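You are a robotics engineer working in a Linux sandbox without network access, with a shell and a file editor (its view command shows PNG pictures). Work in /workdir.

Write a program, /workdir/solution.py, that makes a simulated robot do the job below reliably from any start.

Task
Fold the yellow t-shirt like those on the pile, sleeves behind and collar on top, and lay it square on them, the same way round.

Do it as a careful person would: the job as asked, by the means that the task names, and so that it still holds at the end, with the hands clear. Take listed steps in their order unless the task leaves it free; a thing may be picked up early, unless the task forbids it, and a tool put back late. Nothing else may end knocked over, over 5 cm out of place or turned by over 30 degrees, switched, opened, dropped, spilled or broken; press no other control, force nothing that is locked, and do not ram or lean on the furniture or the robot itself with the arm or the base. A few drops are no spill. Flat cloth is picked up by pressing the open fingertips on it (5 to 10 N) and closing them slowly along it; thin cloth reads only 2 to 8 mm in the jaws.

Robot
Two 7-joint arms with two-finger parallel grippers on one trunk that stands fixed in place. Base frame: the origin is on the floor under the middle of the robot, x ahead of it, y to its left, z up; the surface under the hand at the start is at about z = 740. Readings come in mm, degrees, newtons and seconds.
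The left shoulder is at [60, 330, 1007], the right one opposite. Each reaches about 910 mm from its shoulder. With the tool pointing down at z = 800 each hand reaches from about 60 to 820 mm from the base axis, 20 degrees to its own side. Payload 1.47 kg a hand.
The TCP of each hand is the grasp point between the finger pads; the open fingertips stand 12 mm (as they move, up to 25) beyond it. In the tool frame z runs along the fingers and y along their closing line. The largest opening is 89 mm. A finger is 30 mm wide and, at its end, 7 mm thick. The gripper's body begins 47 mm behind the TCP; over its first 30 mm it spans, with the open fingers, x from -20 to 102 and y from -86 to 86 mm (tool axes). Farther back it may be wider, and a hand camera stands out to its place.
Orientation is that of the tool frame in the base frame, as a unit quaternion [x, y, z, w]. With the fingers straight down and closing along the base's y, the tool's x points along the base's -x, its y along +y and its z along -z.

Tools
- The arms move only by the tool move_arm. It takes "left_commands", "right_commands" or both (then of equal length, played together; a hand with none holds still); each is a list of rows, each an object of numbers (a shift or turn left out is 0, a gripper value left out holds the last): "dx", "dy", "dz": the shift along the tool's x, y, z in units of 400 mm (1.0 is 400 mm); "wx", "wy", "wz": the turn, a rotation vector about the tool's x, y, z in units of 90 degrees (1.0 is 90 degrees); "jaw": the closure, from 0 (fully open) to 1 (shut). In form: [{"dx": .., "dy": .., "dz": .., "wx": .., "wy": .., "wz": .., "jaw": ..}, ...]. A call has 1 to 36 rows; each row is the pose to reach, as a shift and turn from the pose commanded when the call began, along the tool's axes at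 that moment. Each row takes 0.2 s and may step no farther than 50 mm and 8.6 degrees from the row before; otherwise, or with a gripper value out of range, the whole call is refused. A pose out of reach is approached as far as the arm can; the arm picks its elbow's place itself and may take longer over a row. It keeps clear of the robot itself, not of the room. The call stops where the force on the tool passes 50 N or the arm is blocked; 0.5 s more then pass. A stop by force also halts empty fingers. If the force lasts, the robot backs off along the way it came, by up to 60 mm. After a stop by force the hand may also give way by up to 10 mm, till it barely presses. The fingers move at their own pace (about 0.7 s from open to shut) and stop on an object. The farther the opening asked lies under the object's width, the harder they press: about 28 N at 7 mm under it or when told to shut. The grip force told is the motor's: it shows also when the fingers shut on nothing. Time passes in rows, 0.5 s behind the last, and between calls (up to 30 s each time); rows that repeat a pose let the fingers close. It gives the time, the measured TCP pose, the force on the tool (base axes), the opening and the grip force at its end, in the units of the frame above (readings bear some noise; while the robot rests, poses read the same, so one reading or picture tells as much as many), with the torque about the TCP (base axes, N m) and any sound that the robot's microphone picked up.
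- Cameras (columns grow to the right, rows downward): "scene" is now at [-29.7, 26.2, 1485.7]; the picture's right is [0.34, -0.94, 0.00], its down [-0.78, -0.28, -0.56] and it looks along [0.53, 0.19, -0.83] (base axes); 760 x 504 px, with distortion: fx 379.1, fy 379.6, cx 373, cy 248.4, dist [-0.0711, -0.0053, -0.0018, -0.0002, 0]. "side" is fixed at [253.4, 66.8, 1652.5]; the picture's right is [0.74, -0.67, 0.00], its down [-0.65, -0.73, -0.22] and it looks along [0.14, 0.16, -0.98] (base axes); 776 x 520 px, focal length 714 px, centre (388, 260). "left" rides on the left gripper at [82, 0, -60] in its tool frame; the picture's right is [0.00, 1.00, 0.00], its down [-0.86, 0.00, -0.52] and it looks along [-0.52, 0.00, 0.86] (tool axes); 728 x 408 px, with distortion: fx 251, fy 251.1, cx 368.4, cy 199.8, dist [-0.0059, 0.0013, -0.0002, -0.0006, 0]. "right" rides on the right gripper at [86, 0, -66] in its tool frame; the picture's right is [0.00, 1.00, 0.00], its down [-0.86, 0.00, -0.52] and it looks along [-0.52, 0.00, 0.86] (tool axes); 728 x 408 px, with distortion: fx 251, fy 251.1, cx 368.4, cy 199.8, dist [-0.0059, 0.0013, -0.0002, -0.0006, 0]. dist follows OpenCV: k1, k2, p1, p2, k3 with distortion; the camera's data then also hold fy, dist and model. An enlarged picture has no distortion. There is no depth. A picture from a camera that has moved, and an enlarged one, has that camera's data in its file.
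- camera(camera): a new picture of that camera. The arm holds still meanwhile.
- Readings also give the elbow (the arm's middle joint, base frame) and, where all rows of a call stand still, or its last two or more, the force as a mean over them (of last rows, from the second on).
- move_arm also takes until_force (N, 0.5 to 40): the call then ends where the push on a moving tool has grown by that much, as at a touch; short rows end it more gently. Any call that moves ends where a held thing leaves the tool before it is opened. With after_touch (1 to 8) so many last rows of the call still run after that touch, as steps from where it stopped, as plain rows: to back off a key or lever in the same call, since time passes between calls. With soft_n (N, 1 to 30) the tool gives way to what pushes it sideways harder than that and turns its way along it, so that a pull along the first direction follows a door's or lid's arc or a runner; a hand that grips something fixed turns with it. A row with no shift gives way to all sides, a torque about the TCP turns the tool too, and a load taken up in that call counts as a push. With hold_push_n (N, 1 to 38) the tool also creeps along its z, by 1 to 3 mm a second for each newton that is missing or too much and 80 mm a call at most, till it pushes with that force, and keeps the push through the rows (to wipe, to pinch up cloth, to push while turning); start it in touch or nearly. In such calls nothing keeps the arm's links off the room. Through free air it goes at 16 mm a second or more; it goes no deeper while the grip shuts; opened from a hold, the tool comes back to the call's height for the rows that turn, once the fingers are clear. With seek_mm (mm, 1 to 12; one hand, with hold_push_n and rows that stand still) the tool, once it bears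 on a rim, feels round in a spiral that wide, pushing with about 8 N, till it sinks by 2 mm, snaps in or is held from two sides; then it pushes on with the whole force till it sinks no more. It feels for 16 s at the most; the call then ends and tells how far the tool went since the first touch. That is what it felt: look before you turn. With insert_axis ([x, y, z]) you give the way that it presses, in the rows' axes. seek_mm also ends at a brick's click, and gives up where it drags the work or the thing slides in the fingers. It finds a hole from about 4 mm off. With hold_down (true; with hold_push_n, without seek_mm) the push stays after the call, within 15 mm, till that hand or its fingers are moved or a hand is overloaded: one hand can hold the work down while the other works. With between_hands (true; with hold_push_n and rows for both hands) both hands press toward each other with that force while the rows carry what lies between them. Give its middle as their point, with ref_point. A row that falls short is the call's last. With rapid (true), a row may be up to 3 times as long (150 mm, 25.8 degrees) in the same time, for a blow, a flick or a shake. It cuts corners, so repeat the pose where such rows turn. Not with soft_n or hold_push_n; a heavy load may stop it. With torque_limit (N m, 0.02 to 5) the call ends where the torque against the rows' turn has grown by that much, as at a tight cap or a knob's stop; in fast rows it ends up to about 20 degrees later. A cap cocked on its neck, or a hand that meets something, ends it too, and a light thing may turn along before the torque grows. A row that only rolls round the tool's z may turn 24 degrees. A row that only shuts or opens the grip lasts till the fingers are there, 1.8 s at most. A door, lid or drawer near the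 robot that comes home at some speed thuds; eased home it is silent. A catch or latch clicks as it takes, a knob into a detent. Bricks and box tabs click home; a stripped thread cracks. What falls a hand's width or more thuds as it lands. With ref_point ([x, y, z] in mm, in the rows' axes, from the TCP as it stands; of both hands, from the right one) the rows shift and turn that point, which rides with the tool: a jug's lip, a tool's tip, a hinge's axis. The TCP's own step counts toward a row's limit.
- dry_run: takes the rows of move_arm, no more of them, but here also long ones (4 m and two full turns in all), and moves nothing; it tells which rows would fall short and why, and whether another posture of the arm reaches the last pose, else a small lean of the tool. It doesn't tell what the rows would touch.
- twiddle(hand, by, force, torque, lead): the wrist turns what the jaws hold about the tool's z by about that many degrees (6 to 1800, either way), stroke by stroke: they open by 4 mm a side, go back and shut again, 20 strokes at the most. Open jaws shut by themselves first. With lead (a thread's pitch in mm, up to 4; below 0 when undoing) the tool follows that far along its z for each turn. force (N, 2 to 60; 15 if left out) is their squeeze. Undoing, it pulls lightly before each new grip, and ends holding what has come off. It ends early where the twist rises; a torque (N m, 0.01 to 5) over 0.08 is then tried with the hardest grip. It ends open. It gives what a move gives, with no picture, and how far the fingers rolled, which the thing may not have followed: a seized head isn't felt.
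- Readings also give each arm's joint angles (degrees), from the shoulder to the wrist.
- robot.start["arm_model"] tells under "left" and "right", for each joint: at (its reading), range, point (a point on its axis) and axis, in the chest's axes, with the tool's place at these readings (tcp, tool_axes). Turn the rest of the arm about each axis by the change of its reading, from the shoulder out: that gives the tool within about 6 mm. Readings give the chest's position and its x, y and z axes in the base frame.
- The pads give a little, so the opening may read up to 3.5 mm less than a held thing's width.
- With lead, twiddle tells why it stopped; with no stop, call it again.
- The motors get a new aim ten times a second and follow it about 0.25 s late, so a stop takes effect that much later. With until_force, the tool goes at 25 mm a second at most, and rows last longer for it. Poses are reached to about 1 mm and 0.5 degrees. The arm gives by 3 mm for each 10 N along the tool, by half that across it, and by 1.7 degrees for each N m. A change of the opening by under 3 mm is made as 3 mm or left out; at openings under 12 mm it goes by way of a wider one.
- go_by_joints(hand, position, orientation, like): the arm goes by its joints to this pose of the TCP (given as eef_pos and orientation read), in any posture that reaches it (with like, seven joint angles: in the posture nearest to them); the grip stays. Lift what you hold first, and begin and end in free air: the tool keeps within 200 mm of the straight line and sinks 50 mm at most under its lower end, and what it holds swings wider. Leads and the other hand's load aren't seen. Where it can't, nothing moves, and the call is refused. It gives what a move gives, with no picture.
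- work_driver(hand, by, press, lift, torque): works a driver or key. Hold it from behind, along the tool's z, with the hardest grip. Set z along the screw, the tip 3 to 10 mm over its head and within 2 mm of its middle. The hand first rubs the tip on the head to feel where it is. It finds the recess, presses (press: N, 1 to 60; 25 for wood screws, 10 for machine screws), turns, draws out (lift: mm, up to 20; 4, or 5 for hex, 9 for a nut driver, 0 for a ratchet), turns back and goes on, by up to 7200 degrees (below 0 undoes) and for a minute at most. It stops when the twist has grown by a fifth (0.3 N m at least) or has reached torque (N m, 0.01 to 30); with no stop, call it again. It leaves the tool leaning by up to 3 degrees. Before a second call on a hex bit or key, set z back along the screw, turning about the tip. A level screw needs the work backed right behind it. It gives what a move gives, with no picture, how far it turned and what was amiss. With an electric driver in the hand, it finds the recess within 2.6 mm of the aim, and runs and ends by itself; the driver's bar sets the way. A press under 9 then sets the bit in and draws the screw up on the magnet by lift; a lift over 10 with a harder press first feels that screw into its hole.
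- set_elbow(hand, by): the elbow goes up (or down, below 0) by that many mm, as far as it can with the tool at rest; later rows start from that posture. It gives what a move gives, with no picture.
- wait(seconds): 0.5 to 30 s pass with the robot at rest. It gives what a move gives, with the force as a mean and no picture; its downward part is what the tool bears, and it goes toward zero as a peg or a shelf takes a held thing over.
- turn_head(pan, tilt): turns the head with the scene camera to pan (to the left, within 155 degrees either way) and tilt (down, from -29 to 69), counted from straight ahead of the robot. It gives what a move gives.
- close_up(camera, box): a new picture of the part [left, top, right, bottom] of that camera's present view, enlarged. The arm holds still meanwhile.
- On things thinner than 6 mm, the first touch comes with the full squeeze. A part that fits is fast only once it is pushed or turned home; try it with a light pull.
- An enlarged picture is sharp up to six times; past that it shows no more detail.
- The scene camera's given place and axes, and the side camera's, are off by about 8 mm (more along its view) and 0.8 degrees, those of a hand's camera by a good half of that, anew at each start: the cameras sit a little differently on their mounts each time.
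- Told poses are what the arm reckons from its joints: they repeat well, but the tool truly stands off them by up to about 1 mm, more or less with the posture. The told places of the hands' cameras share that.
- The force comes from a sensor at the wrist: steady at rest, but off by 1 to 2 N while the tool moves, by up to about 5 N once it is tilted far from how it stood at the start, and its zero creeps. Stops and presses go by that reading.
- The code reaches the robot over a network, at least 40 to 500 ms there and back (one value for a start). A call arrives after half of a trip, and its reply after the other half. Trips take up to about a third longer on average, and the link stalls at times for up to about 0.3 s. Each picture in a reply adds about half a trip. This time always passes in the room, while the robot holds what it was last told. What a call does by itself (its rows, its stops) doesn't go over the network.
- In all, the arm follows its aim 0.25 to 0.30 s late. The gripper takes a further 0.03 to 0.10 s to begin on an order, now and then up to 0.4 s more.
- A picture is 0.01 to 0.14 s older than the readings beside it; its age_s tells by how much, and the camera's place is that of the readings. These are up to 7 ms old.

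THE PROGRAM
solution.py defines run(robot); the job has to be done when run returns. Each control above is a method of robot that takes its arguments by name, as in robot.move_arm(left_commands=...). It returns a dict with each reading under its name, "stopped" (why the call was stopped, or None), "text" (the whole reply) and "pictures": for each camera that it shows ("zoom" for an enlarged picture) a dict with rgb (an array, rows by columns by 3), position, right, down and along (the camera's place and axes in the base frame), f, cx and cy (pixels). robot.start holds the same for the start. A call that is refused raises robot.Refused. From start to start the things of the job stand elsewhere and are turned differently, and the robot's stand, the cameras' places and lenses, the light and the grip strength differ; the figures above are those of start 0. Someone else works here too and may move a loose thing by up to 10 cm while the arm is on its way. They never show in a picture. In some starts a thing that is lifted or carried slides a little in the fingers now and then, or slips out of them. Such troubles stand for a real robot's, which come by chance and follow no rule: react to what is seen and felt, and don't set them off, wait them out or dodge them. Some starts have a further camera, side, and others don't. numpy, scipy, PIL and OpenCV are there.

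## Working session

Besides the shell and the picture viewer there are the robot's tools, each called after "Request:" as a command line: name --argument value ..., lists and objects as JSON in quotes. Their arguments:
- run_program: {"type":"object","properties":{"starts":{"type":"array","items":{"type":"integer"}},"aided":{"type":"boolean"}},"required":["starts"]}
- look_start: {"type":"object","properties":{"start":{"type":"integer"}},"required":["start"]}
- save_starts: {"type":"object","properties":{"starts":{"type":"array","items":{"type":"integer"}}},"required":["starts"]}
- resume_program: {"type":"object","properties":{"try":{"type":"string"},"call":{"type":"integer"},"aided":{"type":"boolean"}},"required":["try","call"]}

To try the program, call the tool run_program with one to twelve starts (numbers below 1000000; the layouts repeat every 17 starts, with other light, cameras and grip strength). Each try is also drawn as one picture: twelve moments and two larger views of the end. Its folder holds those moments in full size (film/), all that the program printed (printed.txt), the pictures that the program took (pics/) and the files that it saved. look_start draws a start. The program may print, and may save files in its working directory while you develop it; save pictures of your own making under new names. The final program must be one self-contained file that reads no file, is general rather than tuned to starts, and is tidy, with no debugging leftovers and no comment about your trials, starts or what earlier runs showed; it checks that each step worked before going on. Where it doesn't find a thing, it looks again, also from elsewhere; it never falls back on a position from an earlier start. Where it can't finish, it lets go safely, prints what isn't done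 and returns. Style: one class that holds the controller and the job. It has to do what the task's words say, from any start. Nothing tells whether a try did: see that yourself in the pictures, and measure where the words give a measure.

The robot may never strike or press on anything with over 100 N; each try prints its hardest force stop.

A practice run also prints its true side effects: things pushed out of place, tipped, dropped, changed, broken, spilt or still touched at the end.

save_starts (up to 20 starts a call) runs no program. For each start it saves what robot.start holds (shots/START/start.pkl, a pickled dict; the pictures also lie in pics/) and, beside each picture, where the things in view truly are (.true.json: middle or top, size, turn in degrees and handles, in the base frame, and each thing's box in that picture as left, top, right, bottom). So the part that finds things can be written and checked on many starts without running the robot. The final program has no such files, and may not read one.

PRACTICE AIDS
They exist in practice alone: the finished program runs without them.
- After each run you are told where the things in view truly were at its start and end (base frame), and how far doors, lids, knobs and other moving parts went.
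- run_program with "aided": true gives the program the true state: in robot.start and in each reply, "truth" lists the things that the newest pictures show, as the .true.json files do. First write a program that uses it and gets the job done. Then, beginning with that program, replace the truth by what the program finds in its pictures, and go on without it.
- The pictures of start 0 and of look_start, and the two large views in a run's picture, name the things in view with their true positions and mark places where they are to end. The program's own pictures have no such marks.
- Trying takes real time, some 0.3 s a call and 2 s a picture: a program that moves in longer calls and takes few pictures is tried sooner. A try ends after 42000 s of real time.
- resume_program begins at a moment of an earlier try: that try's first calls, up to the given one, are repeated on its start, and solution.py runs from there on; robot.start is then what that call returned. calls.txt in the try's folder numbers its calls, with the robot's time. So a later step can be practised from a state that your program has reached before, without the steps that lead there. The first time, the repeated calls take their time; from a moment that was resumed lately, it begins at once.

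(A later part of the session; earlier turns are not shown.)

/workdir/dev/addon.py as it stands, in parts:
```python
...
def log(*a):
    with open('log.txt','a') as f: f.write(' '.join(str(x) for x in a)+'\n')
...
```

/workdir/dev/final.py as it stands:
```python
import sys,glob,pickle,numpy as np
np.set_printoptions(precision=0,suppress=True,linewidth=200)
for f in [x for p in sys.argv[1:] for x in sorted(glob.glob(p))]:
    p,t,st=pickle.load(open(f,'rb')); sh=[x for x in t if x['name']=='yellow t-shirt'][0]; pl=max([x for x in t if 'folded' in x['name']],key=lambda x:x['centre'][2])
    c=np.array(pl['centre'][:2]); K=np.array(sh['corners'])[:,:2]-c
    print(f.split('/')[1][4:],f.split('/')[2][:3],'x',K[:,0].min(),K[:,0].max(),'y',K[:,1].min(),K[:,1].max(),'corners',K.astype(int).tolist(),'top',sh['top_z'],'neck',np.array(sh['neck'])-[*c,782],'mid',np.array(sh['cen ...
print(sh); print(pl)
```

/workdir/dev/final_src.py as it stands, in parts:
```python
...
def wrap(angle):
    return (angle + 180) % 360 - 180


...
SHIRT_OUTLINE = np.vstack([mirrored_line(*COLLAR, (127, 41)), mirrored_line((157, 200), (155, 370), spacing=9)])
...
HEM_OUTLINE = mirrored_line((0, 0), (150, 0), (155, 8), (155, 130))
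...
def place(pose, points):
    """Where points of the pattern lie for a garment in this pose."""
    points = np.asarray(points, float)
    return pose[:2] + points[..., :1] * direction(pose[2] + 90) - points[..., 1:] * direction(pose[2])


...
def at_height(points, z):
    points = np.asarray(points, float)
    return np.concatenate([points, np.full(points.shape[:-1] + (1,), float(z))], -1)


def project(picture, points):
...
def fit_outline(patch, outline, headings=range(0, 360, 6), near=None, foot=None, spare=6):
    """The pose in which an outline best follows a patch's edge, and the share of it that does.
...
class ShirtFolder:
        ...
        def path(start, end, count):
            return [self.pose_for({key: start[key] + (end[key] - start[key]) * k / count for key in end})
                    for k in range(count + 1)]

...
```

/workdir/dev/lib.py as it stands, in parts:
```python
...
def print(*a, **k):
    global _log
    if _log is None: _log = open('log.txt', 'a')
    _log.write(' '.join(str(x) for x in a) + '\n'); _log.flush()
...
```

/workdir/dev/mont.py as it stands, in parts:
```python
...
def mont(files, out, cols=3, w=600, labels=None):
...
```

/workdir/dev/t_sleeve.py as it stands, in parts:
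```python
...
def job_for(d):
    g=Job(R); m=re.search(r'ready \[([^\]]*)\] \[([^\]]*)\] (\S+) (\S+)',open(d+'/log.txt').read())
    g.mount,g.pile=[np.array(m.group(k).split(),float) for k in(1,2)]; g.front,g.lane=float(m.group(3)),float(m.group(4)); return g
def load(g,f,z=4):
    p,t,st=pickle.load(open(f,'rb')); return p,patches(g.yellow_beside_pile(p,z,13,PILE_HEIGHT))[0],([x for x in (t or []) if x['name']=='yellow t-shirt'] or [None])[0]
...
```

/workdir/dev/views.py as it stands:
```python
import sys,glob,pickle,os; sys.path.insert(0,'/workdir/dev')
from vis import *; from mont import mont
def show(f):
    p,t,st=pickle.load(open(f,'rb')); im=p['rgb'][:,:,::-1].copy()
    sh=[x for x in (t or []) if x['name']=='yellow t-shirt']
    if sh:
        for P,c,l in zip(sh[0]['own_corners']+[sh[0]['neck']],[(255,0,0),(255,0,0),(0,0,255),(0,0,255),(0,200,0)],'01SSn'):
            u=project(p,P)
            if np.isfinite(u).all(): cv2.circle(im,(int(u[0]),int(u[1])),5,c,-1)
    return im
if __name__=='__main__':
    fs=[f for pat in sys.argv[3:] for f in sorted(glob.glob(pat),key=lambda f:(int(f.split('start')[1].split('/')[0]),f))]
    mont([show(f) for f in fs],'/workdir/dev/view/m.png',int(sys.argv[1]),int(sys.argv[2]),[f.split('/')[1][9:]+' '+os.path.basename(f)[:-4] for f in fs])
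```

View /workdir/dev/view/m.png

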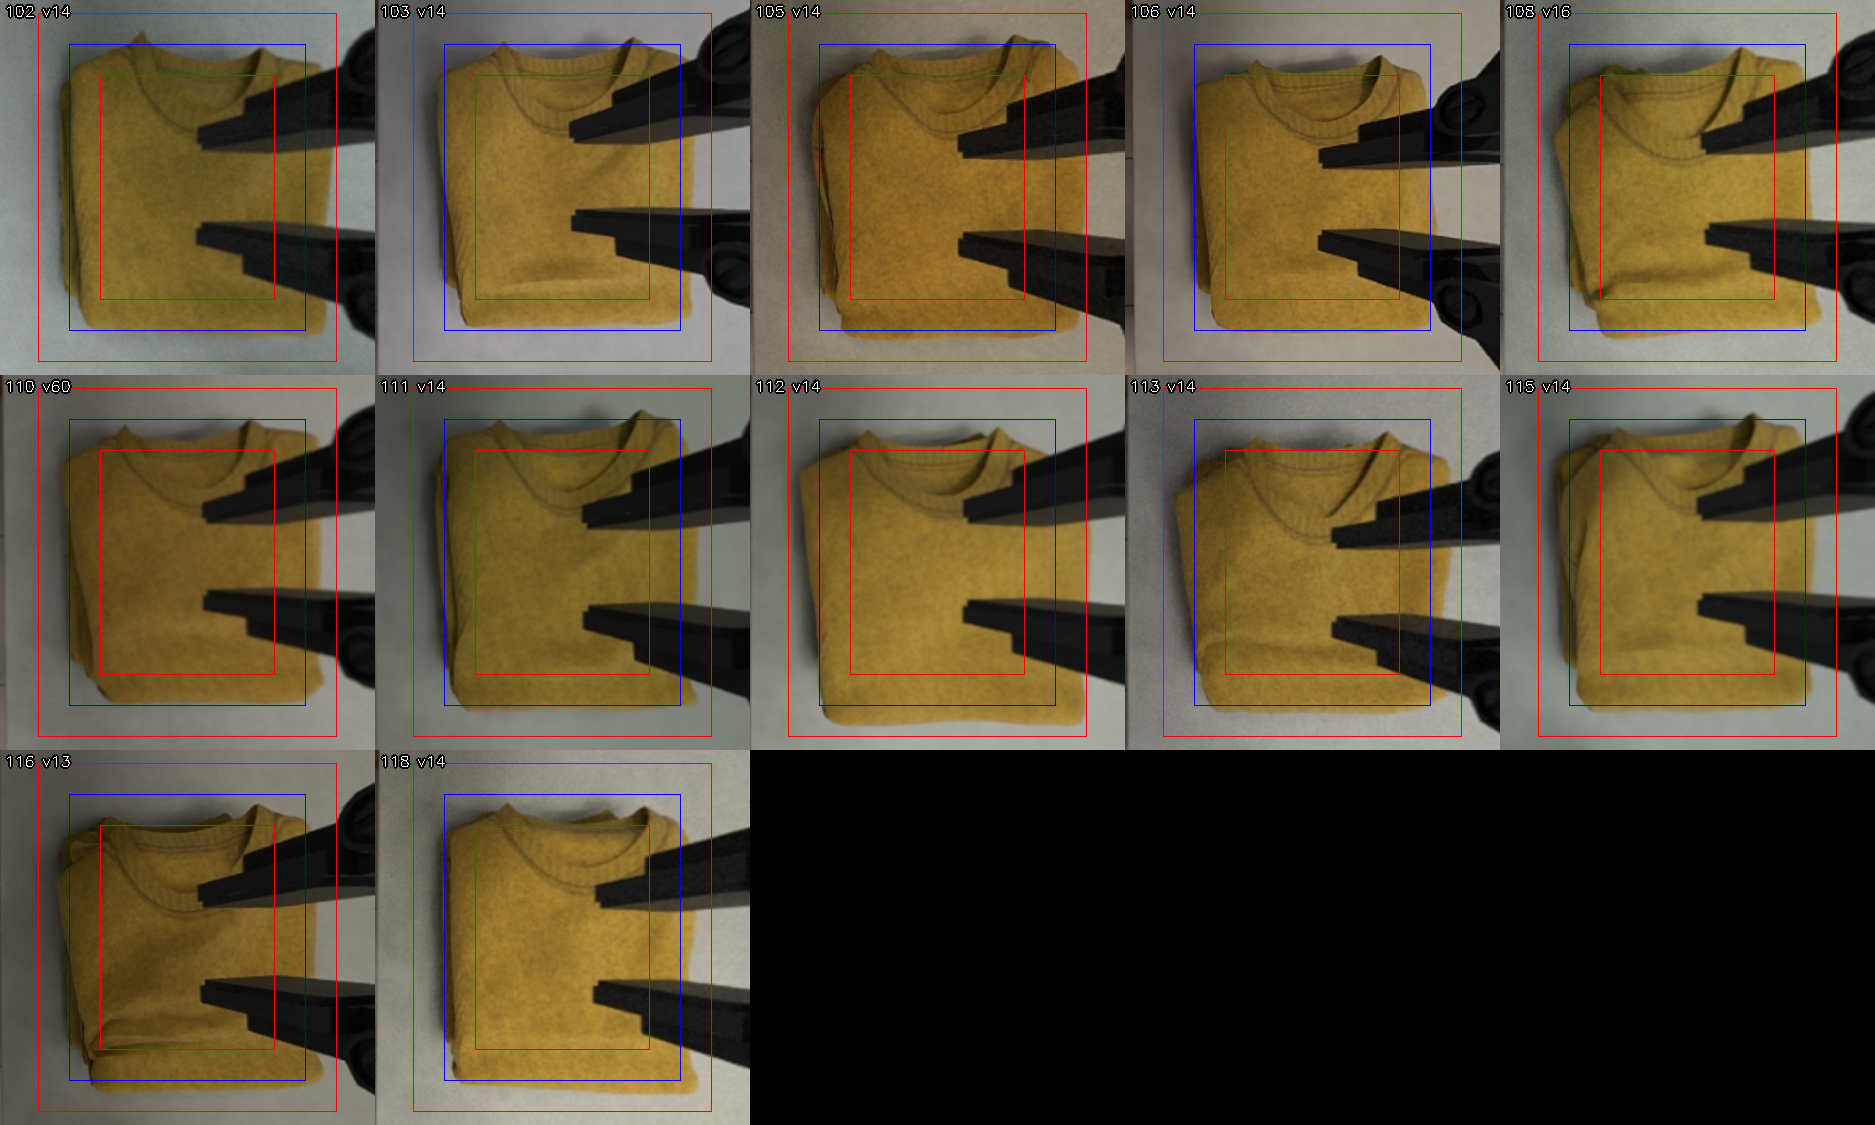

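```bash
cd /workdir; python3 dev/final.py 'runs/019_*/v*placed.pkl' | head -12 | sort | cut -c1-200; python3 dev/strips.py 'runs/021_*'
```

```text
start68 v22 x -108.0 86.0 y -98.0 100.0 corners [[-108, 77], [-98, -98], [86, -85], [72, 100]] top 817.0 neck [99. 18.  9.] mid [-10.  -2.  14.]
start69 v18 x -112.0 94.0 y -95.0 85.0 corners [[-106, 78], [-112, -95], [94, -90], [92, 85]] top 817.0 neck [ 93. -12.  12.] mid [-15.  -9.  13.]
start70 v24 x -105.0 86.0 y -97.0 99.0 corners [[-105, 69], [-105, -91], [86, -97], [78, 99]] top 817.0 neck [101.  16.  23.] mid [-11.  -5.  14.]
start71 v16 x -111.0 86.0 y -92.0 107.0 corners [[-111, 80], [-107, -90], [86, -92], [68, 107]] top 820.0 neck [101. -11.   9.] mid [-15.  -2.  13.]
start72 v16 x -107.0 80.0 y -100.0 94.0 corners [[-107, 78], [-105, -100], [80, -97], [64, 94]] top 820.0 neck [95.  1. 14.] mid [-18. -10.  14.]
start74 v17 x -114.0 90.0 y -91.0 109.0 corners [[-114, 70], [-106, -91], [90, -89], [51, 109]] top 822.0 neck [90. 17. 12.] mid [-15.  -1.  14.]
start75 v17 x -112.0 104.0 y -92.0 86.0 corners [[-112, 78], [-102, -92], [104, -88], [90, 86]] top 817.0 neck [100.   0.   1.] mid [-11.   1.  13.]
start78 v16 x -119.0 93.0 y -96.0 90.0 corners [[-115, 80], [-119, -96], [93, -89], [87, 90]] top 814.0 neck [ 76. -19.  12.] mid [-25.  -9.  12.]
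start79 v17 x -113.0 80.0 y -110.0 93.0 corners [[-113, -92], [68, -110], [80, 93], [-111, 79]] top 817.0 neck [ 91. -15.  10.] mid [-17.  -7.  14.]
start81 v19 x -110.0 112.0 y -89.0 94.0 corners [[-110, 68], [-110, -89], [112, -76], [86, 94]] top 817.0 neck [102. -23.   1.] mid [-13.  -3.  14.]
start82 v17 x -110.0 118.0 y -97.0 109.0 corners [[-110, 81], [-102, -97], [118, -58], [70, 109]] top 822.0 neck [101.  -8.   1.] mid [-14.  -6.  13.]
start84 v16 x -114.0 95.0 y -92.0 101.0 corners [[-109, 77], [-114, -92], [95, -89], [70, 101]] top 818.0 neck [91. -9.  3.] mid [-15.  -7.  15.]
102 v10     2    -3    -1    -2    -2   183   170   157     2    -3    -6
103 v10    11    -4     5     6     5   192   170   158   -15     4    -2
105 v10     6    -8     8     6     5   195   174   166    -8     8   -15
106 v10     1     7     8     5    13   193   176   158   -16     6    -6
108 v12     1    -4     7     3     6   180   164   152    -2     2    -6
110 v10     0    19    11     6     9   188   166   144    -7     7     2
110 v31    -3   -15     0    -3     1   200   183   162    -8    -4     1
110 v56     3    14    17    10    12   185   164   149    -7    10    -4
111 v10     6    -9     1    -3     2   176   170   152    -9    -7    -0
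112 v10    12    -5   -10    -5    -1   213   187   152     2    -6     6
113 v10     9    -6     0    -4    -4   200   172   147    -5    -4     3
115 v10     9   -11    -7    -5    -1   179   164   147    -3    -8    -2
116 v09     0    -2    11    10    17   186   172   153   -24     9    -6
118 v10     7    -0     3    -1    -6   177   169   155     7    -5     7
mean        5    -2     4     2     4   189   172   154    -7     1    -2
sd          4     9     7     5     7    10     6     6     8     6     6
        head  collar mids x3 | widths x3 | hem l-r | fold mid, l-r
```

```bash
cd /workdir; grep -n -B3 "NOT THERE" runs/021_*/log.txt | grep -v "^--" | cut -c1-250 | sed 's/runs.021_start//; s/.log.txt//' | head -50
```

```text
103-88-#43 pinch move_arm rows 7 wall 45/2813 t=82.4
103-89-      l [705.4  25.2   3.4] F [-0.7, -0.9, 3.4] gap 24.8 0.0 q [15, 59, 17, 65, -16, 52, 43]
103-90-      r [404.9  54.9  10.4] F [0.2, -0.2, 0.2] gap 24.8 0.0 q [18, 26, 33, 124, -53, 33, 68]
103:91:   NOT THERE pinch
108-77-#40 hang_and_lay move_arm rows 10 wall 140/2710 t=73.6
108-78-      l [220.1  28.  449.3] F [0.2, -1.0, -0.5] gap 2.8 27.8 q [13, -9, 30, 84, 22, 119, -14]
108-79-      r [ 221.5 -255.2  448.8] F [-0.1, 0.6, -0.3] gap 2.5 27.6 q [3, -30, 7, 101, 8, 130, 107]
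108:80:   NOT THERE hang_and_lay
110-302-#132 pinch move_arm rows 8 wall 12/7262 t=306.8
110-303-      l [723.6 127.5  13.4] F [-0.4, -0.8, 0.2] gap 36.0 0.1 q [11, 58, -3, 62, 32, 63, -90]
110-304-      r [ 733.8 -164.1    8.8] F [-0.1, 0.0, -0.3] gap 36.0 0.0 q [-2, 59, 15, 63, 9, 58, 106]
110:305:   NOT THERE pinch
112-105-#50 pinch move_arm rows 8 wall 25/3234 t=95.8
112-106-      l [ 538.4 -318.4   12.8] F [0.0, -0.4, 3.7] gap 25.2 0.0 q [-92, -77, 131, 68, 28, 18, 30]
112-107-      r [ 809.1 -181.4   10.9] F [0.2, 0.4, -0.5] gap 25.5 0.1 q [-2, 60, 18, 66, -12, 36, 1]
112:108:   NOT THERE pinch
112-138-#62 pinch move_arm rows 9 wall 57/4009 t=123.5
112-139-      l [578.1 -15.5  23.6] F [0.0, -0.2, 0.0] gap 43.9 0.0 q [3, 50, 35, 84, -14, 56, 138]
112-140-      r [ 599.8 -160.4   22.5] F [-0.2, -0.3, 0.2] gap 43.5 0.1 q [-2, 43, 20, 87, -4, 64, -86]
112:141:   NOT THERE pinch
116-85-#42 pinch move_arm rows 8 wall 23/2991 t=89.7
116-86-      l [ 441.3 -335.1   13.3] F [0.0, 0.4, -0.3] gap 25.2 0.1 q [-83, -66, 137, 84, 12, 9, 40]
116-87-      r [ 713.  -252.5    8.6] F [-0.2, -0.1, -0.4] gap 25.2 0.1 q [-12, 53, 24, 76, -16, 55, 13]
116:88:   NOT THERE pinch
118-104-#49 pinch move_arm rows 8 wall 22/3359 t=105.1
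118-105-      l [ 520.8 -289.4   11.8] F [-1.5, 2.2, 3.1] gap 24.8 0.4 q [-91, -67, 138, 82, 10, 10, 41]
118-106-      r [ 790.9 -172.4   11. ] F [-1.1, -0.8, 0.2] gap 24.8 0.1 q [4, 58, 12, 66, -8, 41, 8]
118:107:   NOT THERE pinch
```

```bash
cd /workdir; ls runs/021_start110 | grep pkl | tr '\n' ' '; awk '/TROUBLE the shirt sticks/{n++} n==2' runs/021_start110/log.txt | head -48 | cut -c1-170; python3 dev/views.py 5 380 'runs/021_start110/v3[4-9]*' 'runs/021_start110/v4*' 'runs/021_start110/v5[0-2]*'
```

```text
v01_heap.pkl v02_rope.pkl v03_laid.pkl v04_laid.pkl v05_neck.pkl v06_flat.pkl v07_flat.pkl v08_sides.pkl v09_sides.pkl v10_half.pkl v11_pile.pkl v12_placed.pkl v13_off.pkl v14_off.pkl v15_heap.pkl v16_rope.pkl v17_take_corner.pkl v18_laid.pkl v19_laid.pkl v20_take_corner.pkl v21_laid.pkl v22_laid.pkl v23_flat.pkl v24_flat.pkl v25_laid.pkl v26_neck.pkl v27_flat.pkl v28_flat.pkl v29_sides.pkl v30_sides.pkl v31_half.pkl v32_pile.pkl v33_placed.pkl v34_off.pkl v35_off.pkl v36_heap.pkl v37_heap.pkl v38_rope.pkl v39_laid.pkl v40_laid.pkl v41_laid.pkl v42_laid.pkl v43_laid.pkl v44_laid.pkl v45_laid.pkl v46_heap.pkl v47_rope.pkl v48_laid.pkl v49_laid.pkl v50_laid.pkl v51_neck.pkl v52_flat.pkl v53_flat.pkl v54_sides.pkl v55_sides.pkl v56_half.pkl v57_pile.pkl v58_placed.pkl v59_neck.pkl v60_over.pkl    TROUBLE the shirt sticks out over the pile
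#173 clear_away move_arm rows 5 wall 5/8592 t=404.4
      l [329.9 499.2 259.9] F [-0.1, -0.1, 0.3] gap 22.1 0.0 q [-13, -33, -16, 136, -8, 76, -4]
      r [ 329.7 -621.1  259.5] F [0.3, 0.4, 0.1] gap 22.1 0.1 q [-4, -20, -37, 123, -13, 73, -16]
   view 34 off
   pile [548.4 365.8  -1.5]
#175 pinch move_arm rows 4 wall 17/8612 t=407.0
      l [377.8 371.7  59. ] F [-0.2, -0.3, 0.5] gap 22.1 0.1 q [0, -14, -8, 158, -3, 36, -5]
#176 pinch move_arm rows 9 wall 39/8651 t=409.6
      l [379.8 370.   45.6] F [-2.3, -0.1, 6.6] gap 0.7 20.7 q [0, -11, -8, 158, -3, 32, -5]
#177 draw_out move_arm rows 4 wall 42/8693 t=412.2
      l [378.5 371.  113.7] F [0.1, -0.1, 0.4] gap 22.1 0.0 q [0, -22, -7, 154, -4, 48, -4]
#178 pinch move_arm rows 3 wall 6/8699 t=413.6
      l [379.1 369.7  58.7] F [-0.2, -0.3, 0.0] gap 36.0 0.1 q [0, -13, -7, 158, -3, 36, -5]
#179 pinch move_arm rows 11 wall 59/8758 t=416.6
      l [379.5 370.4  46.2] F [-1.4, 0.8, 6.7] gap 6.3 4.3 q [0, -11, -8, 158, -2, 32, -6]
#180 pinch wait rows 0 wall 32/8789 t=417.9
#181 draw_out move_arm rows 27 wall 101/8890 t=424.9
      l [688.9  69.6  16.1] F [0.0, 0.0, 0.9] gap 3.3 19.9 q [13, 56, 16, 64, -14, 61, -96]
#182 take_off_pile move_arm rows 12 wall 24/8915 t=428.3
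      l [328.4 498.4 260.4] F [-0.3, -0.2, 0.9] gap 22.1 0.1 q [-23, -33, -8, 137, -4, 75, -8]
      r [ 330.3 -620.1  260.4] F [0.0, 0.3, 0.0] gap 22.1 0.0 q [-4, -21, -37, 124, -13, 73, -16]
   view 35 off
   pile [548.4 365.8  -1.5]
   view 36 heap
   pile [548.8 366.   -1.4]
#185 pinch move_arm rows 8 wall 21/8939 t=433.5
      l [734.8  37.2  14.8] F [-0.6, 0.0, 0.3] gap 23.1 0.1 q [19, 57, 11, 66, -27, 47, 57]
#186 pinch move_arm rows 9 wall 18/8957 t=436.2
      l [743.2  36.1   4. ] F [-3.3, 1.4, 6.3] gap 0.0 16.3 q [20, 60, 11, 63, -27, 46, 57]
#187 draw_out move_arm rows 4 wall 10/8967 t=438.5
      l [743.1  36.7  70.2] F [-0.6, -0.5, 0.3] gap 22.1 0.1 q [19, 54, 12, 62, -25, 53, 54]
#188 pinch move_arm rows 4 wall 5/8972 t=440.1
      l [739.1  34.1  22.4] F [-0.7, 0.4, 1.3] gap 36.0 0.1 q [20, 57, 10, 65, -25, 47, 56]
#189 pinch move_arm rows 11 wall 44/9017 t=443.1
      l [741.6  37.2   5.2] F [-1.2, 0.7, 6.4] gap 1.7 19.1 q [20, 59, 9, 64, -25, 46, 56]
#190 draw_out move_arm rows 4 wall 34/9050 t=445.3
      l [740.6  37.7  70.4] F [-0.3, -0.5, 0.3] gap 21.4 0.0 q [20, 53, 10, 64, -23, 52, 54]
#191 pinch move_arm rows 4 wall 15/9066 t=447.7
      l [738.   34.9  19.9] F [-0.7, -0.1, 0.3] gap 43.6 0.0 q [21, 57, 8, 65, -24, 47, 56]
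#192 pinch move_arm rows 12 wall 25/9091 t=450.9
      l [743.1  36.4   5.5] F [-0.7, 0.4, 6.1] gap 1.7 19.5 q [21, 60, 8, 64, -24, 46, 55]
#193 draw_out move_arm rows 4 wall 21/9112 t=453.9
      l [740.9  36.5  68.3] F [-0.8, -0.4, 0.5] gap 21.4 0.1 q [21, 53, 9, 64, -22, 51, 54]
   TROUBLE the shirt did not come along
#194 clear_away move_arm rows 9 wall 4/9116 t=457.4
      l [331.8 501.1 261.7] F [-0.3, -0.4, 0.3] gap 21.4 0.0 q [-15, -32, -13, 136, -7, 76, -5]
      r [ 329.8 -619.8  260. ] F [0.1, 0.2, 0.1] gap 22.1 0.0 q [-5, -20, -37, 123, -12, 74, -16]
```

View /workdir/dev/view/m.png

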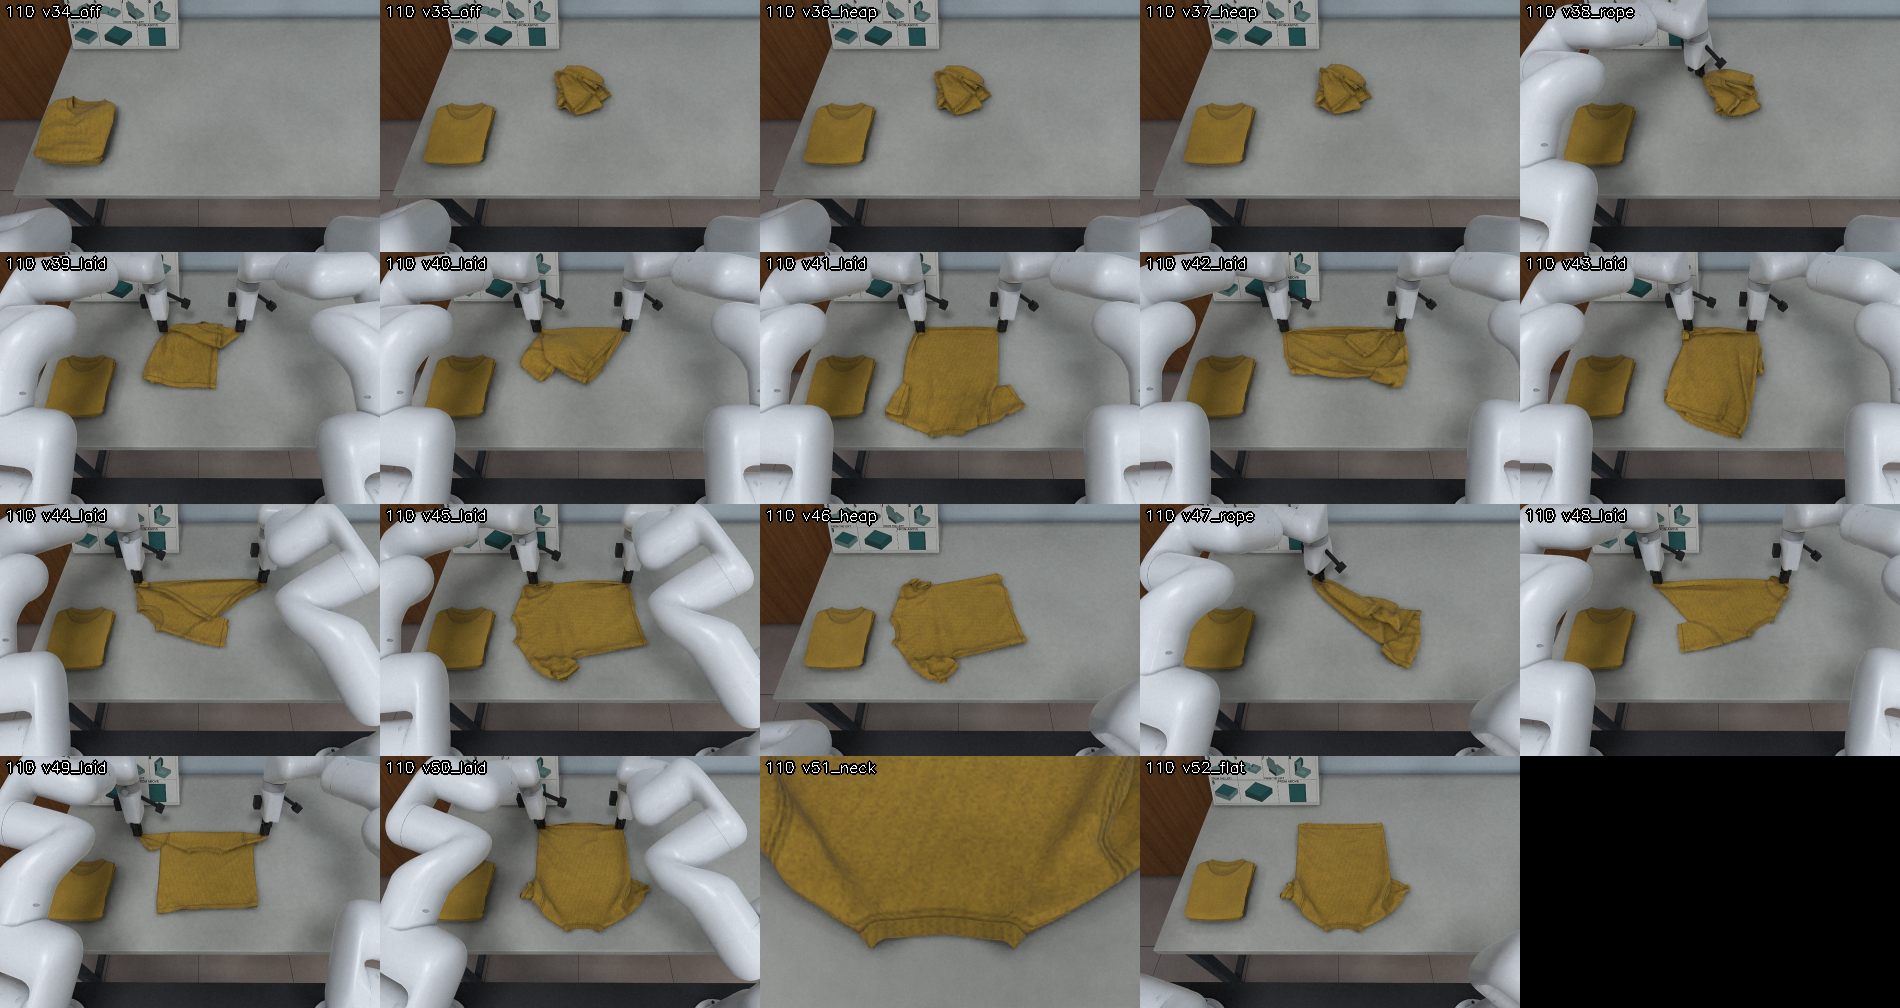

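```bash
cd /workdir; cat > dev/t_hem2.py <<'EOF'
import sys,glob,re,os; sys.path.insert(0,'/workdir/dev')
from t_sleeve import *
from multiprocessing import Pool
def one(a):
    d,f=a; g=job_for(d)
    try: p,c,t=load(g,f)
    except Exception: return None
    h0,s0=fit_outline(c,HEM_OUTLINE,range(72,223,6)); h1,s1=fit_outline(c,HEM_OUTLINE); 
    return f,h0,s0,h1,s1,fit_outline(c,SHIRT_OUTLINE,range(150,211,6))[1]
jobs=[]
for d in sorted(glob.glob('runs/02[0-9]_*')):
    L=open(d+'/log.txt').read().split('\n')
    for i,l in enumerate(L):
        m=re.match(r'   view (\d+) laid',l)
        if m:
            nxt=[x for x in L[i+1:i+5] if x.startswith('#') or 'view' in x]
            if nxt and ('bring_hem_near' in nxt[0] or 'free_hem' in nxt[0]): jobs.append((d,d+f'/v{int(m.group(1)):02d}_laid.pkl'))
print(len(jobs))
with Pool(2) as P: R=[r for r in P.map(one,jobs) if r]
ims=[];ls=[]
for f,h0,s0,h1,s1,fl in R:
    if abs(wrap(h1[2]-h0[2]))>20 and s1>0.66:
        print(f,h0,round(s0,2),h1,round(s1,2),round(fl,2)); p=pickle.load(open(f,'rb'))[0]; im=p['rgb'][:,:,::-1].copy()
        for u in project(p,at_height(place(h1,HEM_OUTLINE),744)):
            if np.isfinite(u).all(): cv2.circle(im,(int(u[0]),int(u[1])),2,(255,0,0),-1)
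        ims.append(im); ls.append(f[14:-9]+f' {s1:.2f} {h1[2]:.0f}')
mont(ims,'dev/view/m.png',5,380,ls)
EOF
python3 dev/t_hem2.py
```

```text
88
runs/020_start101/v18_laid.pkl [621. -65. 141.] 0.48 [ 789. -128.    0.] 0.74 0.36
runs/020_start101/v21_laid.pkl [ 402. -113.  168.] 0.65 [ 790. -106.    3.] 0.67 0.5
runs/020_start85/v19_laid.pkl [579. -74. 218.] 0.48 [701.  30.  -1.] 0.8 0.45
runs/020_start86/v14_laid.pkl [628.  64.  88.] 0.56 [ 751. -167.   -1.] 0.78 0.35
runs/020_start89/v15_laid.pkl [ 549. -208.  208.] 0.56 [ 715. -135.    1.] 0.8 0.42
runs/020_start89/v16_laid.pkl [532. -16. 108.] 0.52 [ 699. -138.    0.] 0.73 0.47
runs/020_start93/v20_laid.pkl [538. -33. 216.] 0.65 [692.  19.  -1.] 0.82 0.31
runs/020_start93/v21_laid.pkl [534. 175. 115.] 0.29 [700. -16. 355.] 0.81 0.4
runs/020_start93/v27_laid.pkl [552.   1. 219.] 0.64 [703.  41.   6.] 0.79 0.31
runs/020_start93/v29_laid.pkl [509. 171. 118.] 0.46 [693. -69. 356.] 0.68 0.51
runs/020_start95/v14_laid.pkl [ 625. -210.  229.] 0.34 [796. -61.   3.] 0.71 0.46
runs/020_start96/v43_laid.pkl [630.  31. 145.] 0.61 [ 641. -226.  233.] 0.67 0.45
runs/021_start110/v18_laid.pkl [567. -44. 215.] 0.55 [710.  26.   0.] 0.7 0.45
runs/021_start110/v19_laid.pkl [522. 150. 116.] 0.38 [698.  42. 363.] 0.82 0.45
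runs/021_start110/v41_laid.pkl [305. -52. 203.] 0.63 [699.  22. 361.] 0.81 0.76
runs/021_start110/v42_laid.pkl [524. 175. 103.] 0.52 [698. -81.  -2.] 0.76 0.35
runs/021_start110/v43_laid.pkl [551. 146.  80.] 0.64 [ 416. -107.  254.] 0.7 0.42
runs/021_start110/v44_laid.pkl [455.  78. 162.] 0.64 [690.  67.   3.] 0.76 0.49
runs/021_start110/v45_laid.pkl [523. 203.  91.] 0.51 [688. -28.   1.] 0.69 0.56
```

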